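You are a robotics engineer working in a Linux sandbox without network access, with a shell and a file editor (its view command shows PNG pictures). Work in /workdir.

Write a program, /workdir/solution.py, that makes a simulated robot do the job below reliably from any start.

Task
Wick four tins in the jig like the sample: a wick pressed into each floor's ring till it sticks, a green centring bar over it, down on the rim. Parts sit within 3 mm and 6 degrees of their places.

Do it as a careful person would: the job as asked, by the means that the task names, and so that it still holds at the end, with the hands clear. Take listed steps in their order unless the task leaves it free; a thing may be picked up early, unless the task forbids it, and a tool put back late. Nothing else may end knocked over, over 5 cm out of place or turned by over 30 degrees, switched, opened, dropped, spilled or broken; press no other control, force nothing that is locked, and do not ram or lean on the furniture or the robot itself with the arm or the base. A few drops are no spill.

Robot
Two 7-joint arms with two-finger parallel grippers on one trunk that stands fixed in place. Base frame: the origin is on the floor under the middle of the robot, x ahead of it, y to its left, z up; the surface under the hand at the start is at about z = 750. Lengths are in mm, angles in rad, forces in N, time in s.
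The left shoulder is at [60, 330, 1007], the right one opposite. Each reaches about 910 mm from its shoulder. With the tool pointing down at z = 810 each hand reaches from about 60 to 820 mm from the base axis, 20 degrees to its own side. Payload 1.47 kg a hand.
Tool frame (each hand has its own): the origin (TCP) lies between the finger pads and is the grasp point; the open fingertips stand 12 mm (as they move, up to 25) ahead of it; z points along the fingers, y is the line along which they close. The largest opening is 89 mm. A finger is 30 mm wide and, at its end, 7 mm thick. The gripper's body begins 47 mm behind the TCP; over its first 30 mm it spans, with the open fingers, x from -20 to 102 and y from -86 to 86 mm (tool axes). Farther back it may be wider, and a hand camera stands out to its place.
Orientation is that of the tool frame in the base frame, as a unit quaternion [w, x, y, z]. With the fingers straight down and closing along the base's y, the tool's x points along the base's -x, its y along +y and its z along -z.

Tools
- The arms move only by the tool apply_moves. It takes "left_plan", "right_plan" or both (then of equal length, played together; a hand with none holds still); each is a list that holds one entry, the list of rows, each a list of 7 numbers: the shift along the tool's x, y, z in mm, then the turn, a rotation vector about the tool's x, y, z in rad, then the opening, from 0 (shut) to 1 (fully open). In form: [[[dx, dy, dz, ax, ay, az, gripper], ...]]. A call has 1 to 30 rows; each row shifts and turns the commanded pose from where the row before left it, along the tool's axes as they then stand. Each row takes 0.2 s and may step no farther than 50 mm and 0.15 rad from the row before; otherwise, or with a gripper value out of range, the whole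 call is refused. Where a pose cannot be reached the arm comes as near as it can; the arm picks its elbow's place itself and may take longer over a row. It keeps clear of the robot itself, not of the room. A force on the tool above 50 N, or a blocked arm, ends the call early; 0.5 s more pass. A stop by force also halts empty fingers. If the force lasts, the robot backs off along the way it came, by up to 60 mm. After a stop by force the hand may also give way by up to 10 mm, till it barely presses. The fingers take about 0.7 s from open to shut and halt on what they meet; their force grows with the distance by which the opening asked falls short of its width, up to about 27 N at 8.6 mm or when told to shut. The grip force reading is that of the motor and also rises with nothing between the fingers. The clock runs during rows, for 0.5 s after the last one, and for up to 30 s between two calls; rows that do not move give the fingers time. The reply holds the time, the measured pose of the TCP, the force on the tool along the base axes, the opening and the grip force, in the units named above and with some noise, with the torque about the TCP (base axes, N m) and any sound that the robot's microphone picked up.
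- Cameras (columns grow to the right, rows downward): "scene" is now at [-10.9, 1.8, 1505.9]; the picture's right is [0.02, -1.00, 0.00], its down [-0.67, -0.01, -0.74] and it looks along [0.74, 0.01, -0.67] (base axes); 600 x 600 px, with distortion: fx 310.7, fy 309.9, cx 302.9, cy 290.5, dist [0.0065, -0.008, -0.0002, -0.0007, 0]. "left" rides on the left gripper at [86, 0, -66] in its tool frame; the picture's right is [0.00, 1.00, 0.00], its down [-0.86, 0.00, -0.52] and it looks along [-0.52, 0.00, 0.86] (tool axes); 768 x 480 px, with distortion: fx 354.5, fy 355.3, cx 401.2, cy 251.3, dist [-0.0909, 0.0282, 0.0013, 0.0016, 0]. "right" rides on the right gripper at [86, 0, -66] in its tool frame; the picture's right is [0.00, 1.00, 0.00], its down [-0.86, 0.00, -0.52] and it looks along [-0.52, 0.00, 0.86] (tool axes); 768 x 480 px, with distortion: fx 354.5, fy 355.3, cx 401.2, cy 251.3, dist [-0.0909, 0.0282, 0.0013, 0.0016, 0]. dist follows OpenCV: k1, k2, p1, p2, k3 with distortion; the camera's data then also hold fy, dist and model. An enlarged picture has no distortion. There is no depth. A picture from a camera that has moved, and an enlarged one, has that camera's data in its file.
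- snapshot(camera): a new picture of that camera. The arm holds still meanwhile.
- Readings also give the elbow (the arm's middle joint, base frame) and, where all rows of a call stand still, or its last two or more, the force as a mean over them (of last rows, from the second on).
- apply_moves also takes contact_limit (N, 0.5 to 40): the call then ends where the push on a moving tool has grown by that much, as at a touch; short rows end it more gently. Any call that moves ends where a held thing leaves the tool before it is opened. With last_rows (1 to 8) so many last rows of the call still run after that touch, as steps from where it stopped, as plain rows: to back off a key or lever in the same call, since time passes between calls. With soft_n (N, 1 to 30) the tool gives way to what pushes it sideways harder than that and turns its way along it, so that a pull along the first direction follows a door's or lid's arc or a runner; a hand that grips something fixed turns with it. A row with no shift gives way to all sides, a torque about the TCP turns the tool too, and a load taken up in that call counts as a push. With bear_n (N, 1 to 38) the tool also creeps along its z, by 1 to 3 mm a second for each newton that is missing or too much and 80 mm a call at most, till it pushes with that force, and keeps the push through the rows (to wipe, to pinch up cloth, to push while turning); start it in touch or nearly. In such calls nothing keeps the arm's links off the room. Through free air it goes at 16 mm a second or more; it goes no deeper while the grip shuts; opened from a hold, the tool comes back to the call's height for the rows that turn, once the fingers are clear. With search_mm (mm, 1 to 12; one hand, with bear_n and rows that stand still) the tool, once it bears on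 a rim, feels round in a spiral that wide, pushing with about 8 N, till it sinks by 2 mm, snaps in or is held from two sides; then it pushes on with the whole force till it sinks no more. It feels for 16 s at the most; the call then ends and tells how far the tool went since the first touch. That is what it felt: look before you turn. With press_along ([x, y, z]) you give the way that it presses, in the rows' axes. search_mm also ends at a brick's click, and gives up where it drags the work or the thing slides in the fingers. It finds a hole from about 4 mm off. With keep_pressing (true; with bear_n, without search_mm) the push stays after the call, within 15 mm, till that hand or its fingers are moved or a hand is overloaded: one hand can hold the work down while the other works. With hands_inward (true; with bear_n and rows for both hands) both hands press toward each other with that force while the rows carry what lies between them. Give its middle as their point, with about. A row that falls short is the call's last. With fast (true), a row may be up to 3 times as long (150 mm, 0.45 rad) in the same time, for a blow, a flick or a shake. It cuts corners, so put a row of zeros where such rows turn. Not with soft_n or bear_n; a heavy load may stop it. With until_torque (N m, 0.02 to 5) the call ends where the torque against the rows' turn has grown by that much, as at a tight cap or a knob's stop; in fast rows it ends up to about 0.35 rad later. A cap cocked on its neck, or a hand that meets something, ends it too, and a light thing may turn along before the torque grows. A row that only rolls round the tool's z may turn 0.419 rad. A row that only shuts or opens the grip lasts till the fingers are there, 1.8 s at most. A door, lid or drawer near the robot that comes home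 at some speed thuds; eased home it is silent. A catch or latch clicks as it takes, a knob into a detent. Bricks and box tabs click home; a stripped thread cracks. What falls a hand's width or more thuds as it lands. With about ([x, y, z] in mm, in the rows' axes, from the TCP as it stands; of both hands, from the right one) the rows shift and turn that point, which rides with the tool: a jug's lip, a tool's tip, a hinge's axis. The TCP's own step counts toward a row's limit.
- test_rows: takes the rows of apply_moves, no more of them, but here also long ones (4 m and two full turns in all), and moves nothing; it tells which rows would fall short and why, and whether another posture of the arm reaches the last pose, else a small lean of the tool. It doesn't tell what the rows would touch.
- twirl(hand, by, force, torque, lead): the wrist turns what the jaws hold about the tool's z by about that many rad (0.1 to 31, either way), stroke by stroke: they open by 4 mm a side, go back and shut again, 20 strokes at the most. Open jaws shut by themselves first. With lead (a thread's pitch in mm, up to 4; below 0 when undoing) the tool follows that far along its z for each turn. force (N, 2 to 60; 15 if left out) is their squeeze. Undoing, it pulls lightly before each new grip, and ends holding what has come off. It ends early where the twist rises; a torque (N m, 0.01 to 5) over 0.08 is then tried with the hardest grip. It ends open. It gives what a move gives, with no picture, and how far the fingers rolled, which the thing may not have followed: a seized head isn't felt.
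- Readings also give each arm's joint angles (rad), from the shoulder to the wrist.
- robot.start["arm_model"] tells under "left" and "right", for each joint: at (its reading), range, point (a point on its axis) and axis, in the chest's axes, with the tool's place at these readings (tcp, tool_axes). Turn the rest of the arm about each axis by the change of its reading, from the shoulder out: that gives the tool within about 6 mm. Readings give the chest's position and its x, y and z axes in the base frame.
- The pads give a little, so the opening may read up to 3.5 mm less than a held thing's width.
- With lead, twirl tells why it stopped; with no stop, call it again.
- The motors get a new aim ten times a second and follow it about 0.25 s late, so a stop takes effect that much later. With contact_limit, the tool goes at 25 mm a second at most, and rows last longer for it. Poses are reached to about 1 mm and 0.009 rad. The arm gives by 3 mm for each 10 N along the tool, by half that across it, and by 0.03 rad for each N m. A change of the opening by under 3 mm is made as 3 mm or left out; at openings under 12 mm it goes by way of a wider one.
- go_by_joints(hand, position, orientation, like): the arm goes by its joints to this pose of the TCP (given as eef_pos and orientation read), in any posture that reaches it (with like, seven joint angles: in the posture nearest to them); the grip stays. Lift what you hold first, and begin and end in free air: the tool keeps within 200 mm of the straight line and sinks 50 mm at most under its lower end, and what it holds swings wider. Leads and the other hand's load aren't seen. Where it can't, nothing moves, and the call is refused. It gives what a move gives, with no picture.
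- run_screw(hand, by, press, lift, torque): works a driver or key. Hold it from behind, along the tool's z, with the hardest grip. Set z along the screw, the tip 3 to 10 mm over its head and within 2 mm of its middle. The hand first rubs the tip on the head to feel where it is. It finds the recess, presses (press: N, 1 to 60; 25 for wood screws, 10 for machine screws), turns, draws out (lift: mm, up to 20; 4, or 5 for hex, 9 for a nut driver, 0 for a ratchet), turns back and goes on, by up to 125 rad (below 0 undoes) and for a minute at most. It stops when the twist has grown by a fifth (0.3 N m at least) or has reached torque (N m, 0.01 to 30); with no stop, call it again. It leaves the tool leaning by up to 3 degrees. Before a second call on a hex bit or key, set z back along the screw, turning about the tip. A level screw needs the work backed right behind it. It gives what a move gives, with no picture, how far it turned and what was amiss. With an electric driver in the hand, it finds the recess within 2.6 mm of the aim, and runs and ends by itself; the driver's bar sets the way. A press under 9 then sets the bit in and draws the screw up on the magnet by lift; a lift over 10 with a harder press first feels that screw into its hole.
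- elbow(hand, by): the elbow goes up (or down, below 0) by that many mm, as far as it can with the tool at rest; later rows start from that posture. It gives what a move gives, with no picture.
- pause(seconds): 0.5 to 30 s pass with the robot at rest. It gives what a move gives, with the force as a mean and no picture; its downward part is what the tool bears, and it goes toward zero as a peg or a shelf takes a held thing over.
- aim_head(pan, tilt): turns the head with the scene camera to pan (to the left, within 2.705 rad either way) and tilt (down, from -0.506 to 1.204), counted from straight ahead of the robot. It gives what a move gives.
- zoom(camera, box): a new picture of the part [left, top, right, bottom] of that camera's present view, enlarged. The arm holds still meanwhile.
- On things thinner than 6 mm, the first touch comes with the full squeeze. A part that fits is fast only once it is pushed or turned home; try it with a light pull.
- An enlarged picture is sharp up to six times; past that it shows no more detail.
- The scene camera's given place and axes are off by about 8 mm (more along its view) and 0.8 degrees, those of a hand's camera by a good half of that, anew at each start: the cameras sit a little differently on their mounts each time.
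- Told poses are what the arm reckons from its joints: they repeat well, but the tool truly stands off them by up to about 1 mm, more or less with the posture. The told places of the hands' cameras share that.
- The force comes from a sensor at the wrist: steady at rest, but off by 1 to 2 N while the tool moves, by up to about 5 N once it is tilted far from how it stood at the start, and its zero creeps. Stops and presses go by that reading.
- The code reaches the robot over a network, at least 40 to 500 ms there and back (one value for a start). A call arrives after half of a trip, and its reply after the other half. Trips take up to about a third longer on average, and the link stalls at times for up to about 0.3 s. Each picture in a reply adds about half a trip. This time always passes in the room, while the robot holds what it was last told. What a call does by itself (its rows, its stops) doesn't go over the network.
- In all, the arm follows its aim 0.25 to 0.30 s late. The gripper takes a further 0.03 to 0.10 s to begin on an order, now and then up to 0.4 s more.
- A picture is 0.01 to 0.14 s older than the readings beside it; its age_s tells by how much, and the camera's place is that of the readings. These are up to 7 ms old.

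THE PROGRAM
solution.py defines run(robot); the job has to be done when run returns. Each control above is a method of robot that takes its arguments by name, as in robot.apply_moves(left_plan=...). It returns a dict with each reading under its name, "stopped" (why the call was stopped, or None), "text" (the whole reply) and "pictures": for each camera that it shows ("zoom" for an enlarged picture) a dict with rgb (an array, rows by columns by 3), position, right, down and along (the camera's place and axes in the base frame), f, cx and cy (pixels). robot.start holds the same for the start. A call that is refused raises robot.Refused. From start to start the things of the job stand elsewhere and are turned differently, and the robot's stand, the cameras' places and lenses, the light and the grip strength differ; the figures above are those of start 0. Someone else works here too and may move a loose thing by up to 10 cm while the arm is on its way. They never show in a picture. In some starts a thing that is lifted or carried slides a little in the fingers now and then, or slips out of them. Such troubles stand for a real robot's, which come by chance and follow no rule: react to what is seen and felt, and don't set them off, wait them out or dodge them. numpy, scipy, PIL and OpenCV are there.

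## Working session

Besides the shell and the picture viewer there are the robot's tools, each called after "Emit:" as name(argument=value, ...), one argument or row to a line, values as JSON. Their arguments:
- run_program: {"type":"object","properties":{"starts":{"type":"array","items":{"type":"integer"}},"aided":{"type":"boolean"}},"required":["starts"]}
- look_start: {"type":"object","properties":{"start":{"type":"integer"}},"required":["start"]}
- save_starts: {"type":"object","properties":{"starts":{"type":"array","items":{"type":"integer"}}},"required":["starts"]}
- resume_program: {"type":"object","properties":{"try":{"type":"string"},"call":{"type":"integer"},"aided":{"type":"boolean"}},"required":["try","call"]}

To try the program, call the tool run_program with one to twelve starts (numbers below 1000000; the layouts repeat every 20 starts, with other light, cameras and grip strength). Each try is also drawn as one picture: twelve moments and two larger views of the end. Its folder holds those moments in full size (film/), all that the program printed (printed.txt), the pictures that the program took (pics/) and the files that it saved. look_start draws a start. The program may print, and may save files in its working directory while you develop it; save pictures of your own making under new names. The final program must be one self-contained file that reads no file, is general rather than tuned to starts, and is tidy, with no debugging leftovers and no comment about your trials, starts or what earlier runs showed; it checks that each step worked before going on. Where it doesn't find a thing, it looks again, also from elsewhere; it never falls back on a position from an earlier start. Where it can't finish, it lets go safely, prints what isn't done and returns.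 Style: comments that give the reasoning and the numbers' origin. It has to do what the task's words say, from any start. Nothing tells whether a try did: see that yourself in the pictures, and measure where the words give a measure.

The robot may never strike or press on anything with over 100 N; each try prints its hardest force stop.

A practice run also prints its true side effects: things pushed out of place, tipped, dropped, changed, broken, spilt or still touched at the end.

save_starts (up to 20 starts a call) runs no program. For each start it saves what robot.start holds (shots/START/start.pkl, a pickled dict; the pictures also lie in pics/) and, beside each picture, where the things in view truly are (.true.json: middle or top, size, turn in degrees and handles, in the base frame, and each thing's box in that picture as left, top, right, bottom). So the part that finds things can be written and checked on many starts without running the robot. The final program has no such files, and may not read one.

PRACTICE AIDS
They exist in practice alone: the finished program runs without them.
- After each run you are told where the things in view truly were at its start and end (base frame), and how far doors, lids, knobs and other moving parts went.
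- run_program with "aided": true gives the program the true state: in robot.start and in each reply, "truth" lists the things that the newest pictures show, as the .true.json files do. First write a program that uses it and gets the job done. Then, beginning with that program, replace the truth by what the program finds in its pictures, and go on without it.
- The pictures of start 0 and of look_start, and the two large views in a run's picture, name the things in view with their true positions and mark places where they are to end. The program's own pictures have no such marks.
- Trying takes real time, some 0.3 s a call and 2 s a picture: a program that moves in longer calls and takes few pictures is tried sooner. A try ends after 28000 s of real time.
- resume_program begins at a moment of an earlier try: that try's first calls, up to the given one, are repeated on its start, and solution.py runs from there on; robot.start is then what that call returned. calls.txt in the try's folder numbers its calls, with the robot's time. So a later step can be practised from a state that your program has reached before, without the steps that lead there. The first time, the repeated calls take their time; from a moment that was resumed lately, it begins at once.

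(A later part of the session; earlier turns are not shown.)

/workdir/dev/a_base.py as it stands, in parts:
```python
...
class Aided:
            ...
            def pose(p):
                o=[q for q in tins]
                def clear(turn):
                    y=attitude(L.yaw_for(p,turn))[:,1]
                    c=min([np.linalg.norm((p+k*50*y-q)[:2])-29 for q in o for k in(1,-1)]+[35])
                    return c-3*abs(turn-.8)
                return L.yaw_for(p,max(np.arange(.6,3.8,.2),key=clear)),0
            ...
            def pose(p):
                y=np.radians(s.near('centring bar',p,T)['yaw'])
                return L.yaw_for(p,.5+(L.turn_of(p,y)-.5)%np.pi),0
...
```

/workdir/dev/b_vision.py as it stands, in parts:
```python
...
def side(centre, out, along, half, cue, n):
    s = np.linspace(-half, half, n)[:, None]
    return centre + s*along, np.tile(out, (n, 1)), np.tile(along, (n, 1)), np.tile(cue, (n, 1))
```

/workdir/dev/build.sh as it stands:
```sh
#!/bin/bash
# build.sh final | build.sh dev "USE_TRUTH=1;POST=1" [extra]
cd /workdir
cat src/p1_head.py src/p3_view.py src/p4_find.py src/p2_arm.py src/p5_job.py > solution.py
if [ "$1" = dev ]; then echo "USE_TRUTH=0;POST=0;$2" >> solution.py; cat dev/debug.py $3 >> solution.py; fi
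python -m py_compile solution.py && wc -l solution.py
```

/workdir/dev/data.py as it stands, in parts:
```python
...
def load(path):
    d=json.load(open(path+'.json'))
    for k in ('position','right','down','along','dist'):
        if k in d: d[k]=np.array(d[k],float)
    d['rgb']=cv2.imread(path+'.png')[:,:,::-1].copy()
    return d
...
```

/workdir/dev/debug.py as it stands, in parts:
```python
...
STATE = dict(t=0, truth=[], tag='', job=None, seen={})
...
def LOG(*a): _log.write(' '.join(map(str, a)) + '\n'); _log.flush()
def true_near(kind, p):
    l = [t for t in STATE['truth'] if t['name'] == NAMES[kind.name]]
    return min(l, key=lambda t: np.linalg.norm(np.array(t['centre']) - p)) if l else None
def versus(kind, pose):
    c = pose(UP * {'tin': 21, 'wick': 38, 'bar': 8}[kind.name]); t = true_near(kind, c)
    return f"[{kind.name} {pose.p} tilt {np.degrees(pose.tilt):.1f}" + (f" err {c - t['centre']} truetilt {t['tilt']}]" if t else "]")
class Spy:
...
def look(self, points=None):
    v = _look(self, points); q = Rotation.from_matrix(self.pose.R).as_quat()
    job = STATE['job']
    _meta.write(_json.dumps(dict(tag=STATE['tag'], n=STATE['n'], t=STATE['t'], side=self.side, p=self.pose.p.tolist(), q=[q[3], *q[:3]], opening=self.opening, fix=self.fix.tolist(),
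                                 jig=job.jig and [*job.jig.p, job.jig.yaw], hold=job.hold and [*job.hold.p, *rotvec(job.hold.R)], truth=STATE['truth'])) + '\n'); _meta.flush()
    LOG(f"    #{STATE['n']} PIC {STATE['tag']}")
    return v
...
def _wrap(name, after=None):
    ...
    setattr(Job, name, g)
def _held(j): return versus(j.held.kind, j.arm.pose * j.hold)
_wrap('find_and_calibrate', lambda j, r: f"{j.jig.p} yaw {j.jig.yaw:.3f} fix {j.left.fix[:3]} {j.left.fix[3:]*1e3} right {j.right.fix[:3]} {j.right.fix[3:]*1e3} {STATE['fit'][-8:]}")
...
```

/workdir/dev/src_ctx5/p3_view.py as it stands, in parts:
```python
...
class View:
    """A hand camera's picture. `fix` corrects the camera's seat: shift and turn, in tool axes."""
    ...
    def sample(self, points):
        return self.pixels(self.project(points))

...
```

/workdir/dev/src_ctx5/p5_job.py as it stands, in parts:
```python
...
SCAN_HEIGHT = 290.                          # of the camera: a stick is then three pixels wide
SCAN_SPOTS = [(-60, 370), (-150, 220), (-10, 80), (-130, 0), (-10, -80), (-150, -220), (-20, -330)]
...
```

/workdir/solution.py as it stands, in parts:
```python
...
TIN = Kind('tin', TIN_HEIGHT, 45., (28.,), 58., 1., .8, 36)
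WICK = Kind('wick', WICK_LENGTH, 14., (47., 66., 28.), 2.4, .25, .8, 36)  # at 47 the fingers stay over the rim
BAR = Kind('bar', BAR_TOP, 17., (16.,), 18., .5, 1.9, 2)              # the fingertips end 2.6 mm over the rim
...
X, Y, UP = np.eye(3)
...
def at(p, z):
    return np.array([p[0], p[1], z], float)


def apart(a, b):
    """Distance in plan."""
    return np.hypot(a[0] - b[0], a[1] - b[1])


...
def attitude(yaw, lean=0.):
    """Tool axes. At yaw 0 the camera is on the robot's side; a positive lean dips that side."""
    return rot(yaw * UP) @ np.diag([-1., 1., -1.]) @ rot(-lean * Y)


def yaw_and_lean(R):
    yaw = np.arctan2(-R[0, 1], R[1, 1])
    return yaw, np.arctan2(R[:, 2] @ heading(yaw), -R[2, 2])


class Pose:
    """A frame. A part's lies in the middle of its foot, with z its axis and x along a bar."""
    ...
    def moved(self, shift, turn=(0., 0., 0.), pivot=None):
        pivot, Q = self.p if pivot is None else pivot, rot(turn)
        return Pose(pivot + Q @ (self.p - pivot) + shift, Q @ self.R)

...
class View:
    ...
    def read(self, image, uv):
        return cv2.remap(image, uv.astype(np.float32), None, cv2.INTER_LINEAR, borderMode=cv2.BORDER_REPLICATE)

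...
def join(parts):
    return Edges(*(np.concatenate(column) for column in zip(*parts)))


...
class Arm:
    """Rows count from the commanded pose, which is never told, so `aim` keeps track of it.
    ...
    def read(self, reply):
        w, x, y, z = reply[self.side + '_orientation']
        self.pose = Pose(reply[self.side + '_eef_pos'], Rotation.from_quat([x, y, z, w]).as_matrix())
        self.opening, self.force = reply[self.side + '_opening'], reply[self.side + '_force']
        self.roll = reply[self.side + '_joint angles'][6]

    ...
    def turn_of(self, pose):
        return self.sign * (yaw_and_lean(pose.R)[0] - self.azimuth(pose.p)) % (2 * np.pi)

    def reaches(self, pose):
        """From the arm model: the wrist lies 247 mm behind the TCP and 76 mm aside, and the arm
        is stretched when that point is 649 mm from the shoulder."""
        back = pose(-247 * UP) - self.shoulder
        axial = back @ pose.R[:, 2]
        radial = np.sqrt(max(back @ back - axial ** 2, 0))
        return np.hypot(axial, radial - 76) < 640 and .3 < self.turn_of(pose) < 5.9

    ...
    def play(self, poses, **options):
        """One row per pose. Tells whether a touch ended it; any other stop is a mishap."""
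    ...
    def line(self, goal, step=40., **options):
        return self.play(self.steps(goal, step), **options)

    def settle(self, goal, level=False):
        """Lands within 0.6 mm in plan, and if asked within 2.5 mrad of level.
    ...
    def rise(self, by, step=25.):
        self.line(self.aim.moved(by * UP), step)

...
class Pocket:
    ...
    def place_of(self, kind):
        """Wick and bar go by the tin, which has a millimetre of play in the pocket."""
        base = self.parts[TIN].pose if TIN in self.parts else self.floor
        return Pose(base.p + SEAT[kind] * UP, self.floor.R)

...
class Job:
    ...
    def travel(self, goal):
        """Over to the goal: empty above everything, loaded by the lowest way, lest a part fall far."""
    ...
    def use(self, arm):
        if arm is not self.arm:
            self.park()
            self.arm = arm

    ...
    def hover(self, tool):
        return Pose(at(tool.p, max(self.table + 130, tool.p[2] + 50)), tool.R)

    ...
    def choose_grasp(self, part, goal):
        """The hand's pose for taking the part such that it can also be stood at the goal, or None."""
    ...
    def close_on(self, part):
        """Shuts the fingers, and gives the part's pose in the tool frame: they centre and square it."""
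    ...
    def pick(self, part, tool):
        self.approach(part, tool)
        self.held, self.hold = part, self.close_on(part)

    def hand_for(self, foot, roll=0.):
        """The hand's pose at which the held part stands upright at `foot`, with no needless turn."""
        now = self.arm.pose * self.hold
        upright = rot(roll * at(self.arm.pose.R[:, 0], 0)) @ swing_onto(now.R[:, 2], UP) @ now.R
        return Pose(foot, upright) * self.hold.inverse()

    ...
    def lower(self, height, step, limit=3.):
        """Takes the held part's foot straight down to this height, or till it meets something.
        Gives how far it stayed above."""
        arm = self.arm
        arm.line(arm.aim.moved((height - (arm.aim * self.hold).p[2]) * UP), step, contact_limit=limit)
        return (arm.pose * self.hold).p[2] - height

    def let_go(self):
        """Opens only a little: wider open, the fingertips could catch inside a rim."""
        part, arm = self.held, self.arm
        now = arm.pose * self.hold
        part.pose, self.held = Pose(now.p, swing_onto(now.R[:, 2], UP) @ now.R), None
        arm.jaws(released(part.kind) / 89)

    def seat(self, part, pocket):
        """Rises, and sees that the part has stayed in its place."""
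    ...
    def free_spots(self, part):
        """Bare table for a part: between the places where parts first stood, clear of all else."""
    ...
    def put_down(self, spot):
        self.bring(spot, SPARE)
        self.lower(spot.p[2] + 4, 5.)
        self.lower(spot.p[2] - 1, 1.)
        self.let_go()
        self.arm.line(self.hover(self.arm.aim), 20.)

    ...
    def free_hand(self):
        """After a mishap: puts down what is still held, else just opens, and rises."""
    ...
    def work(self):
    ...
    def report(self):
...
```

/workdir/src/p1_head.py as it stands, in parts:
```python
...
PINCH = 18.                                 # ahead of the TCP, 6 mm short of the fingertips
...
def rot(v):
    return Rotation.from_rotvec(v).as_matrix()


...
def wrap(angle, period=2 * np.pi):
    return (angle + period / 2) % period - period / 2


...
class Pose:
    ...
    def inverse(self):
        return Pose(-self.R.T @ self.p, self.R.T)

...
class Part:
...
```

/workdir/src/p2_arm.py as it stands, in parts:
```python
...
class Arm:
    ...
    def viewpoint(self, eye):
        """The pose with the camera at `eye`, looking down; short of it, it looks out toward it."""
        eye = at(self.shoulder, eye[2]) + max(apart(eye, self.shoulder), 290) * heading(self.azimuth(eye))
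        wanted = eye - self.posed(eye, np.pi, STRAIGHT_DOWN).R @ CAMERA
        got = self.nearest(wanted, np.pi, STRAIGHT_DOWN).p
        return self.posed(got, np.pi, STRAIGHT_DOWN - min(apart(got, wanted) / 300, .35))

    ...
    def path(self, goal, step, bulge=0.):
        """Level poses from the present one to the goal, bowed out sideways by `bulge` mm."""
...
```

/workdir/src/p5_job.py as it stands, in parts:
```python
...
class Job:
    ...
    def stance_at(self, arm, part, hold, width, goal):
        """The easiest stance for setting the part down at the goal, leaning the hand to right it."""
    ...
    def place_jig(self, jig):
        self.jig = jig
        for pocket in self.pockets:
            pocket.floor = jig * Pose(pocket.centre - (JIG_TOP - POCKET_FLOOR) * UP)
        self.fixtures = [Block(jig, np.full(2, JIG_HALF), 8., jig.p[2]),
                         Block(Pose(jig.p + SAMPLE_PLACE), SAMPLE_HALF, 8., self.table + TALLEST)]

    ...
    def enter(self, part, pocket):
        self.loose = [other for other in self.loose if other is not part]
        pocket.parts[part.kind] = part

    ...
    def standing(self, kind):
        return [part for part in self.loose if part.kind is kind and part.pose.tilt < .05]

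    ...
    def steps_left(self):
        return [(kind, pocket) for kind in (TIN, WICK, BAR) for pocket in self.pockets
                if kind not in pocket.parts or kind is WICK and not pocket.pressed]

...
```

```bash
cd /workdir; python - <<'E'
s=open('dev/debug.py').read()
i=s.index("def _held(j)")
s=s[:i]+'''def _held(j): return versus((j.held.kind if j.held else WICK), j.arm.pose * j.hold)
def _g(arm, t): return f"{arm.side} {t.p} turn {arm.turn_of(t):.2f} lean {yaw_and_lean(t.R)[1]:.2f}"
_wrap('find_and_calibrate', lambda j, r: f"{j.jig.p} yaw {j.jig.yaw:.3f} fix {j.left.fix[:3]} {j.left.fix[3:]*1e3} right {j.right.fix[:3]} {j.right.fix[3:]*1e3} {STATE['fit'][-8:]}")
_wrap('take_stock', lambda j, r: '\\n  loose ' + '\\n        '.join(versus(p.kind, p.pose) + f' {p.score:.2f}' for p in j.loose) + '\\n  seated ' + '\\n         '.join(' '.join(versus(p.kind, p.pose) + f' {p.score:.2f}' for p in k.parts.values()) for k in j.pockets))
_wrap('follow_jig', lambda j, r, *a: f"{r} {j.jig.p} yaw {j.jig.yaw:.3f} {STATE['fit']}")
_wrap('measure', lambda j, r, p, *a: versus(p.kind, p.pose) + ' ' + STATE['fit'])
_wrap('check_hold', lambda j, r: _held(j) + ' ' + STATE['fit'])
_wrap('choose_grasp', lambda j, r, arm, p, g: r[0] and f"{_g(arm, r[0].tool)} jaws {r[0].jaws} goal {r[1].p}")
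_wrap('rim_height', lambda j, r, t: f"{STATE['fit']} {versus(TIN, t.pose.moved(r * UP))}")
_wrap('find_tab', lambda j, r: _held(j) + ' ' + STATE['fit'])
_wrap('lower', lambda j, r, f, *a: f"over {r:.1f} {_held(j)} {STATE['fit']}")
def _note(t): STATE['presses'] = STATE.get('presses', '') + t; return t
def _pressed(j, r, wick, pocket, roll=0):
    _note(' ' + str(j.pockets.index(pocket) + 1))
    now = j.arm.pose * j.hold
    return f"roll {roll} over {now.p - pocket.place_of(WICK).p} tilt {(j.arm.pose.R.T @ at(now.R[:, 2], 0))[:2] * 1e3} " + versus(WICK, now)
_wrap('press_into_ring', _pressed)
_wrap('lifts_tin', lambda j, r, t: _note('+' if r else '-'))
for _n in ('set_tin', 'set_wick', 'set_bar', 'shift', 'free_hand', 'put_down', 'scan'): _wrap(_n)
_cp = Arm.change_posture
def change_posture(self, *a):
    LOG('change_posture', self.side); _note(' cp'); return _cp(self, *a)
Arm.change_posture = change_posture

def post_mortem(job):
    """Takes each bar off, lifts the tin and tilts it: does the wick tilt with it? Needs the aid."""
    res, arm = '', job.left
    job.use(arm)
    for pocket in job.pockets[::-1]:
        if BAR not in pocket.parts or WICK not in pocket.parts: res += '?'; continue
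        try:
            bar, wick, tin = pocket.parts.pop(BAR), pocket.parts.pop(WICK), pocket.parts[TIN]
            job.loose.append(bar)
            arm.grip = .4
            tool = min((Pose(at(bar.pose.p, pocket.place_of(BAR).p[2] + 34), attitude(bar.pose.yaw + k * np.pi)) for k in (0, 1)), key=lambda t: abs(arm.turn_of(t) - 1.9) + 9 * (not arm.reaches(t)))
            job.travel(job.hover(tool)); arm.line(tool, 20.); arm.settle(tool); job.close_on(bar, 18.); job.held = bar; arm.rise(55, 5.)
            first = min((f for f in job.first_places if f.kind is BAR and all(apart(f.pose.p, b.pose.p) > 20 for b in job.loose if b is not bar)), key=lambda f: apart(f.pose.p, job.jig.p))
            spot = first.pose if job.stance_at(arm, bar, job.hold, 18., first.pose)[1] else job.free_spots(bar)[0]
            job.put_down(spot)
            grasp = job.choose_grasp(arm, tin, [pocket.floor])[0]
            job.pick(tin, grasp)
            arm.rise(95, 25.); up = arm.aim
            arm.play([up.moved(0, a * up.R[:, 1]) for a in np.linspace(.14, .7, 5)])
            arm.look(); t, w = true_near(TIN, arm.pose.p), true_near(WICK, arm.pose.p)
            res += 'S' if abs(t['tilt'] - w['tilt']) < 3 and t['tilt'] > 20 else f"x({t['tilt']},{w['tilt']})"
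            arm.line(up); arm.settle(job.hand_for(pocket.floor.p + 16 * UP)); job.lower(pocket.floor.p[2] - .5, 2.5, 8.); job.let_go(tin, pocket.floor.p[2]); job.seat(tin, pocket)
            pocket.parts[WICK] = wick
        except Mishap as m:
            res += '!'; LOG('PM', m); job.free_hand()
    return res[::1]

def run(robot):
    job = Job(Spy(robot)); STATE['job'] = job
    try:
        job.work(); job.report()
        print('presses', STATE.get('presses'), 't', STATE['t'], 'cpu', round(_time.process_time()))
        LOG('END', [versus(p.kind, p.pose) for k in job.pockets for p in k.parts.values()])
        if POST: print('bonds 4..1', post_mortem(job))
    except Exception:
        print(_tb.format_exc()[-900:]); LOG(_tb.format_exc())
'''
open('dev/debug.py','w').write(s)
E
dev/build.sh final; python -m pyflakes solution.py 2>&1 | head; ls shots | head -30; ls shots/0 shots/0/pics; cat dev/layouts.py; python - <<'E'
import json
d=json.load(open('/workdir/shots/0/pics/000_scene.true.json'))
print(type(d)); 
for t in (d if isinstance(d,list) else d.get('things',d)): print(str(t)[:230])
E
```

```text
1448 solution.py
python3.13: No module named pyflakes
0
1
10
11
12
13
14
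15
16
17
18
19
2
3
4
5
6
7
8
9
shots/0:
pics
start.pkl

shots/0/pics:
000_left.json
000_left.png
000_left.true.json
000_right.json
000_right.png
000_right.true.json
000_scene.json
000_scene.png
000_scene.true.json
import json,glob,numpy as np,cv2
ims=[]
for s in range(20):
    th={}
    for f in glob.glob(f'shots/{s}/pics/*.true.json'):
        for t in json.load(open(f))['things']: th[(t['name'],tuple(t.get('centre',())))]=t
    im=np.full((330,450,3),255,np.uint8); k=.4
    def px(x,y): return (int(290-y*k),int(330-(x-150)*k))
    for t in th.values():
        if 'size' not in t: continue
        c=t['centre'];sz=t['size'];a=np.radians(t['yaw']);R=np.array([[np.cos(a),-np.sin(a)],[np.sin(a),np.cos(a)]])
        col={'wicking jig':(0,100,200),'candle tin':(90,90,90),'tabbed wick':(0,0,255),'centring bar':(0,160,0),'wick plate':(0,200,200)}.get(t['name'],(200,0,200))
        if 'tin' in t['name']: cv2.circle(im,px(*c[:2]),int(29*k),col,-1)
        else:
            P=[px(*(np.array(c[:2])+R@[i*sz[0]/2,j*sz[1]/2])) for i,j in((1,1),(1,-1),(-1,-1),(-1,1))]
            cv2.polylines(im,[np.array(P)],True,col,1)
    for sy,col in((330,(255,0,0)),(-330,(255,150,0))): cv2.circle(im,px(60,sy),int(715*k),col,1)
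    cv2.putText(im,str(s),(5,20),0,.7,(0,0,0),2); cv2.rectangle(im,(0,0),(449,329),(0,0,0),1)
    ims.append(im)
cv2.imwrite('pics/a.png',np.vstack([np.hstack(ims[i:i+4]) for i in range(0,20,4)]))
<class 'dict'>
{'name': 'wicking jig', 'centre': [640.0, 64.0, 761.0], 'size': [185.0, 185.0, 22.0], 'yaw': 88.0, 'tilt': 0, 'foot_top_z': [750.0, 772.0], 'box': [259, 299, 322, 348]}
{'name': 'candle tin', 'centre': [636.0, 417.0, 771.0], 'size': [58.0, 58.0, 42.0], 'yaw': 94.0, 'tilt': 0, 'foot_top_z': [750.0, 792.0], 'box': [169, 308, 192, 330]}
{'name': 'tabbed wick', 'centre': [645.0, -91.0, 796.0], 'size': [15.0, 15.0, 76.0], 'yaw': -88.0, 'tilt': 0, 'foot_top_z': [758.0, 834.0], 'box': [339, 305, 344, 323]}
{'name': 'centring bar', 'centre': [461.0, -145.0, 758.0], 'size': [76.0, 18.0, 16.0], 'yaw': 171.0, 'tilt': 0, 'foot_top_z': [750.0, 766.0], 'box': [361, 360, 370, 386]}
{'name': 'candle tin', 'centre': [478.0, 111.0, 771.0], 'size': [58.0, 58.0, 42.0], 'yaw': 57.0, 'tilt': 0, 'foot_top_z': [750.0, 792.0], 'box': [261, 351, 283, 377]}
{'name': 'tabbed wick', 'centre': [647.0, -129.0, 796.0], 'size': [15.0, 15.0, 76.0], 'yaw': -88.0, 'tilt': 0, 'foot_top_z': [758.0, 834.0], 'box': [350, 305, 356, 323]}
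{'name': 'centring bar', 'centre': [472.0, -35.0, 758.0], 'size': [76.0, 18.0, 16.0], 'yaw': -126.0, 'tilt': 0, 'foot_top_z': [750.0, 766.0], 'box': [312, 359, 338, 379]}
{'name': 'candle tin', 'centre': [517.0, 328.0, 771.0], 'size': [58.0, 58.0, 42.0], 'yaw': 172.0, 'tilt': 0, 'foot_top_z': [750.0, 792.0], 'box': [186, 339, 210, 363]}
{'name': 'tabbed wick', 'centre': [648.0, -167.0, 796.0], 'size': [15.0, 15.0, 76.0], 'yaw': -88.0, 'tilt': 0, 'foot_top_z': [758.0, 834.0], 'box': [362, 305, 368, 323]}
{'name': 'centring bar', 'centre': [564.0, -127.0, 758.0], 'size': [76.0, 18.0, 16.0], 'yaw': 89.0, 'tilt': 0, 'foot_top_z': [750.0, 766.0], 'box': [342, 338, 368, 346]}
{'name': 'candle tin', 'centre': [504.0, 221.0, 771.0], 'size': [58.0, 58.0, 42.0], 'yaw': -168.0, 'tilt': 0, 'foot_top_z': [750.0, 792.0], 'box': [223, 342, 246, 368]}
{'name': 'tabbed wick', 'centre': [649.0, -205.0, 796.0], 'size': [15.0, 15.0, 76.0], 'yaw': -88.0, 'tilt': 0, 'foot_top_z': [758.0, 834.0], 'box': [375, 304, 381, 323]}
{'name': 'centring bar', 'centre': [565.0, -260.0, 758.0], 'size': [76.0, 18.0, 16.0], 'yaw': 82.0, 'tilt': 0, 'foot_top_z': [750.0, 766.0], 'box': [387, 337, 414, 348]}
{'name': 'wick plate', 'centre': [644.0, -148.0, 754.0], 'size': [160.0, 50.0, 8.0], 'yaw': -88.0, 'tilt': 0, 'foot_top_z': [750.0, 758.0], 'box': [333, 316, 386, 330]}
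```

```bash
cd /workdir; cat > dev/t9.py <<'E'
import json,glob,pickle,sys,time,numpy as np
sys.path.insert(0,'/workdir')
exec(''.join(open(f'/workdir/src/{n}.py').read() for n in ('p1_head','p3_view','p4_find','p2_arm','p5_job')))
np.set_printoptions(precision=0,suppress=True)
class R: Refused=KeyError
def layout(s):
    th={}
    for f in glob.glob(f'/workdir/shots/{s}/pics/*.true.json'):
        for t in json.load(open(f))['things']: th[(t['name'],tuple(t.get('centre',())))]=t
    r=R(); r.start=pickle.load(open(f'/workdir/shots/{s}/start.pkl','rb'))
    job=Job(r)
    j=[t for t in th.values() if t['name']=='wicking jig'][0]
    job.table=j['centre'][2]-11
    job.place_jig(Pose(np.array(j['centre'])+11*UP,rot(wrap(np.radians(j['yaw']),np.pi/2)*UP)))
    for kind,n in ((TIN,'candle tin'),(WICK,'tabbed wick'),(BAR,'centring bar')):
        for t in th.values():
            if t['name']==n: job.loose.append(Part(kind,Pose(np.array(t['centre'])-kind.height/2*UP,rot(np.radians(t['yaw'])*UP*(kind is BAR)))))
    job.first_places=[Part(p.kind,p.pose) for p in job.loose]
    return job
def sees(job,arm,spots,part):
    n=0
    for spot in job.jig.p[:2]+spots:
        tool=arm.viewpoint(at(spot,job.table+SCAN_HEIGHT))
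        v=arm.lens
        q=(v.tool*tool.inverse())(np.array([part.middle,part.pose.p,part.pose(part.kind.height*UP)]))
        n+=shut[arm.side].sample(q[None])[1].all()
    return n
if __name__=='__main__':
  for s in range(20):
    job=layout(s); t0=time.process_time()
    shut={a.side:View(a.robot.start['pictures'][a.side],a.pose,0.,np.full(6,1e-9)) for a in (job.left,job.right)}
    cov=''.join(str(min(sees(job,job.left,SCAN_SPOTS,p),9)) for p in job.loose)
    pk=''.join(str(min(sees(job,job.left,SCAN_SPOTS,Part(WICK,k.place_of(WICK))),9)) for k in job.pockets)
    out=[]
    for kind,pocket in job.steps_left():
        done=False
        for part in sorted(job.standing(kind), key=lambda part: 2 * apart(part.pose.p, job.jig.p)+ apart(part.pose.p, job.left.shoulder)):
            g=job.choose_grasp(job.left,part,[pocket.place_of(kind)])[0]; tag=''
            if not g or g.width>70:
                for arm in (job.left,job.right):
                    g2,spot=job.choose_grasp(arm,part,job.free_spots(part))
                    if g2: tag=f'{arm.side[0].upper()}{(spot.p-job.jig.p)[:2]}>'; part.pose=Pose(spot.p,part.pose.R); break
                else: tag='NOSHIFT'
                g=job.choose_grasp(job.left,part,[pocket.place_of(kind)])[0]
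            if g:
                rel=part.pose.inverse()(g.tool(PINCH*UP))
                lean=yaw_and_lean(g.tool.R)[1]
                out.append(f"{tag}{kind.name[0]}{job.left.turn_of(g.tool):.1f}"+(f"L{lean:.2f}" if abs(lean)>.01 else '')+('n' if g.jaws<kind.jaws else '')+(f"s{rel[0]:.0f}" if abs(rel[0])>1 else '')+(f"h{rel[2]:.0f}" if kind is WICK and abs(rel[2]-47)>1 else ''))
                part.pose=pocket.place_of(kind); job.enter(part,pocket); pocket.pressed=True; done=True; break
            out.append('skip'+tag)
        if not done: out.append('FAIL')
    print(s,job.jig.p[:2],cov,pk,f'{time.process_time()-t0:.1f}s',' '.join(out))
E
python dev/t9.py
```

```text
0 [640.  64.] 323432343454 3343 0.6s t0.8 t0.8 t0.9 t0.7 w0.6L0.10 w0.7L0.20 w0.5L0.30 w0.4L0.40 b1.7 b2.3 b0.7 b2.3L-0.50
1 [465. 140.] 525444446245 3434 0.6s t0.9 t0.8 t0.9 t0.8 w1.9 w2.0 w2.1 w0.9 b0.9 b2.6 b1.6 b2.2
2 [572. 201.] 354233334564 4344 0.5s t0.8 t0.8 t0.7 t0.7 w0.5L0.05 w0.4L0.10 w0.4L0.20 w0.5L0.25 b2.1 b0.4 b1.2 b2.3
3 [547. 176.] 465433445655 3433 0.8s t0.8 t0.7 t5.9 t0.9 w1.8 w1.8 w0.5L0.05 w0.7L0.10 b3.2 b2.5 b2.9 b0.6
4 [465. 240.] 645344435424 3444 0.6s t0.8 t0.8 t0.7 t0.8 w2.0 w2.0 w2.1 w0.8 b2.5 b1.3 b2.0 b2.9
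5 [549. 216.] 423533446555 3434 0.6s t0.6 t0.9 t0.8 t0.7 w1.8 w1.9 w1.9 w0.8 b0.6 b2.8 b1.8 b2.7
6 [665. 240.] 635453445453 4534 0.6s t0.8 t0.8 t0.9 t0.8 w1.8 w2.0 w1.9 w0.7 b0.5 b2.7L-0.20 b0.7 b2.9
7 [515. 190.] 333533445465 3434 0.6s t0.8 t0.9 t0.7 t0.8 w1.9 w2.0 w2.0 w0.9 b0.5 b1.9 b2.3 b3.2
8 [515. 140.] 544424444644 3433 0.7s t0.8 t0.9 t0.8 t0.7 w2.1 w2.1 w2.2 w0.8 b2.2 b2.1 b2.9 b2.8
9 [569. 148.] 654233235444 3243 0.8s t0.7 t0.9 t0.3L0.35 t0.8 w0.5L0.05 w0.6L0.10 w0.6L0.20 w0.5L0.30 b2.4 b2.9L-0.10 b2.8 b4.0L-0.60
10 [663. 172.] 444244436443 4343 0.6s t0.8 t0.7 t0.8 t0.8 w0.4L0.15 w0.4L0.25 w0.5L0.35 w0.3L0.45 b2.8 b1.0 b0.8L0.10 R[-136. -236.]>b1.0
11 [574. 200.] 533534433554 3433 0.6s t0.8 t0.8 t0.8 t0.9 w2.0 w2.0 w2.1 w0.7 b1.5 b1.8 b0.8 b3.5
12 [565. 190.] 345444224363 3243 0.6s t0.7 t0.8 t0.9 t0.7 w1.7 w1.8 w1.8 w0.8 b2.3 b1.0 b1.7 b2.6
13 [465.  40.] 454234444444 3433 0.7s t0.7 t0.9 t0.8 t0.8 w2.2 w2.3 w2.5 w0.8L0.05 b1.5 b1.2 b1.0 b2.8
14 [515. 140.] 624343344454 3433 0.6s t0.9 t0.8 t0.8 t0.8 w2.2 w2.3 w2.3 w0.8 b1.5 b0.7 b1.0 b0.4
15 [513. 103.] 565133435555 3333 0.8s t0.8 t0.7 t0.8 t0.8 w2.0 w2.1 w0.7L0.05 w0.8L0.15 b3.9L-0.60n b0.7 b2.0 b0.8
16 [565. 240.] 435434434455 4344 0.6s t0.7 t0.7 t0.8 t0.8 w1.9 w2.0 w2.0 w0.8 b2.4 b2.3 b0.3 b3.2
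17 [565. 201.] 346342444445 3344 0.6s t0.8 t0.8 t0.8 t0.8 w2.1 w2.0 w2.2 w0.8 b1.1 b3.2 b3.5 b1.9
18 [615. 190.] 253534445454 4243 0.7s t0.8 t0.8 t0.7 t0.7 w1.9 w1.9 w2.0 w0.8L0.10 b2.4 b2.1 b0.6 b2.4
19 [515. 140.] 256333444555 3433 0.7s t0.7 t0.8 t0.8 t0.9 w2.1 w2.1 w2.1 w0.8 b2.6 b0.4 b2.2 b2.3
```

```bash
cd /workdir; dev/build.sh dev "POST=1"
```

```text
1559 solution.py
```

Emit:
run_program(
  starts=[0,15],
  aided=true,
)

```text
start 0: the program ran to its end; ended at 745 s after 529 calls; force stops 0; side effects: none; picture: runs/042_start0/film.png
truly, at the start (base frame, mm): wicking jig middle [640.0, 64.0, 761.0], turned 88.0 degrees; candle tin middle [636.0, 417.0, 771.0], turned 94.0 degrees; tabbed wick middle [645.0, -91.0, 796.0], turned -88.0 degrees; centring bar middle [461.0, -145.0, 758.0], turned 171.0 degrees; candle tin middle [478.0, 111.0, 771.0], turned 57.0 degrees; tabbed wick middle [647.0, -129.0, 796.0], turned -88.0 degrees; centring bar middle [472.0, -35.0, 758.0], turned -126.0 degrees; candle tin middle [517.0, 328.0, 771.0], turned 172.0 degrees; tabbed wick middle [648.0, -167.0, 796.0], turned -88.0 degrees; centring bar middle [564.0, -127.0, 758.0], turned 89.0 degrees; candle tin middle [504.0, 221.0, 771.0], turned -168.0 degrees; tabbed wick middle [649.0, -205.0, 796.0], turned -88.0 degrees; centring bar middle [565.0, -260.0, 758.0], turned 82.0 degrees; wick plate middle [644.0, -148.0, 754.0], turned -88.0 degrees
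truly, at the end (base frame, mm): wicking jig middle [640.0, 64.0, 761.0], turned 88.0 degrees; candle tin middle [591.0, 18.0, 783.0], turned 57.0 degrees; tabbed wick middle [624.0, 297.0, 784.0], turned -42.0 degrees; centring bar middle [563.0, -128.0, 758.0], turned -106.0 degrees; candle tin middle [640.0, 294.0, 771.0], turned 76.0 degrees; tabbed wick middle [592.0, 91.0, 800.0], turned -64.0 degrees; centring bar middle [570.0, 236.0, 758.0], turned -75.0 degrees; candle tin middle [476.0, 81.0, 771.0], turned 111.0 degrees; tabbed wick middle [461.0, 75.0, 784.0], turned -83.0 degrees; centring bar middle [461.0, -146.0, 758.0], turned 66.0 degrees; candle tin middle [594.0, 113.0, 783.0], turned -169.0 degrees; tabbed wick middle [612.0, 32.0, 804.0], turned -48.0 degrees; centring bar middle [472.0, -35.0, 758.0], turned 69.0 degrees; sample board middle [809.0, 207.0, 793.0], turned -99.0 degrees; record card middle [798.0, 414.0, 751.0], turned -88.0 degrees; paper straw middle [895.0, 316.0, 754.0], turned -92.0 degrees
truly, parts that move: spray button slides from 0 (shut) to 4 (open) mm: -0 at the start, -0 to -0 on the way, -0 at the end
Looking again, since the wick is off its place.
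All four tins are wicked.
presses  1+ 2+ 3+ 4++ t 565.5 cpu 47
bonds 4..1 x(40,56)!x(40,32)!

start 15: the program ran to its end; ended at 1142 s after 700 calls; force stops 0; side effects: none; picture: runs/042_start15/film.png
truly, at the start (base frame, mm): wicking jig middle [513.0, 103.0, 761.0], turned 179.0 degrees; candle tin middle [445.0, 389.0, 771.0], turned 75.0 degrees; tabbed wick middle [590.0, -61.0, 796.0], turned -89.0 degrees; centring bar middle [472.0, -18.0, 758.0], turned 5.0 degrees; candle tin middle [500.0, 263.0, 771.0], turned -27.0 degrees; tabbed wick middle [591.0, -99.0, 796.0], turned -89.0 degrees; centring bar middle [446.0, -105.0, 758.0], turned 172.0 degrees; candle tin middle [555.0, 368.0, 771.0], turned -28.0 degrees; tabbed wick middle [591.0, -137.0, 796.0], turned -89.0 degrees; centring bar middle [523.0, -128.0, 758.0], turned -108.0 degrees; candle tin middle [553.0, 558.0, 771.0], turned -102.0 degrees; tabbed wick middle [592.0, -175.0, 796.0], turned -89.0 degrees; centring bar middle [419.0, -175.0, 758.0], turned 172.0 degrees; wick plate middle [588.0, -118.0, 754.0], turned -89.0 degrees
truly, at the end (base frame, mm): wicking jig middle [512.0, 103.0, 761.0], turned 179.0 degrees; candle tin middle [465.0, 151.0, 783.0], turned 50.0 degrees; tabbed wick middle [561.0, 130.0, 798.0], turned -174.0 degrees; centring bar middle [420.0, -175.0, 758.0], turned -128.0 degrees; candle tin middle [560.0, 150.0, 783.0], turned -40.0 degrees; tabbed wick middle [466.0, 141.0, 793.0], turned -39.0 degrees; centring bar middle [524.0, -127.0, 758.0], turned -122.0 degrees; candle tin middle [559.0, 54.0, 783.0], turned -67.0 degrees; tabbed wick middle [574.0, 74.0, 804.0], turned -92.0 degrees; centring bar middle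 [448.0, -99.0, 758.0], turned -113.0 degrees; candle tin middle [461.0, 56.0, 792.0], turned -162.0 degrees; centring bar middle [470.0, -23.0, 765.0], turned -108.0 degrees; sample board middle [718.0, 172.0, 793.0], turned -101.0 degrees; wick plate middle [588.0, -117.0, 754.0], turned -89.0 degrees; spray bottle middle [875.0, 206.0, 790.0], turned -50.0 degrees; scent strip middle [883.0, 51.0, 783.0], turned -120.0 degrees
Looking again, since the fingers missed the wick.
All four tins are wicked.
presses  cp cp 1+ 2 cp cp 2- 2- 2+ 3+ 4- 4+ cp cp t 957.4 cpu 105
bonds 4..1 !x(40,57)Sx(40,31)
```

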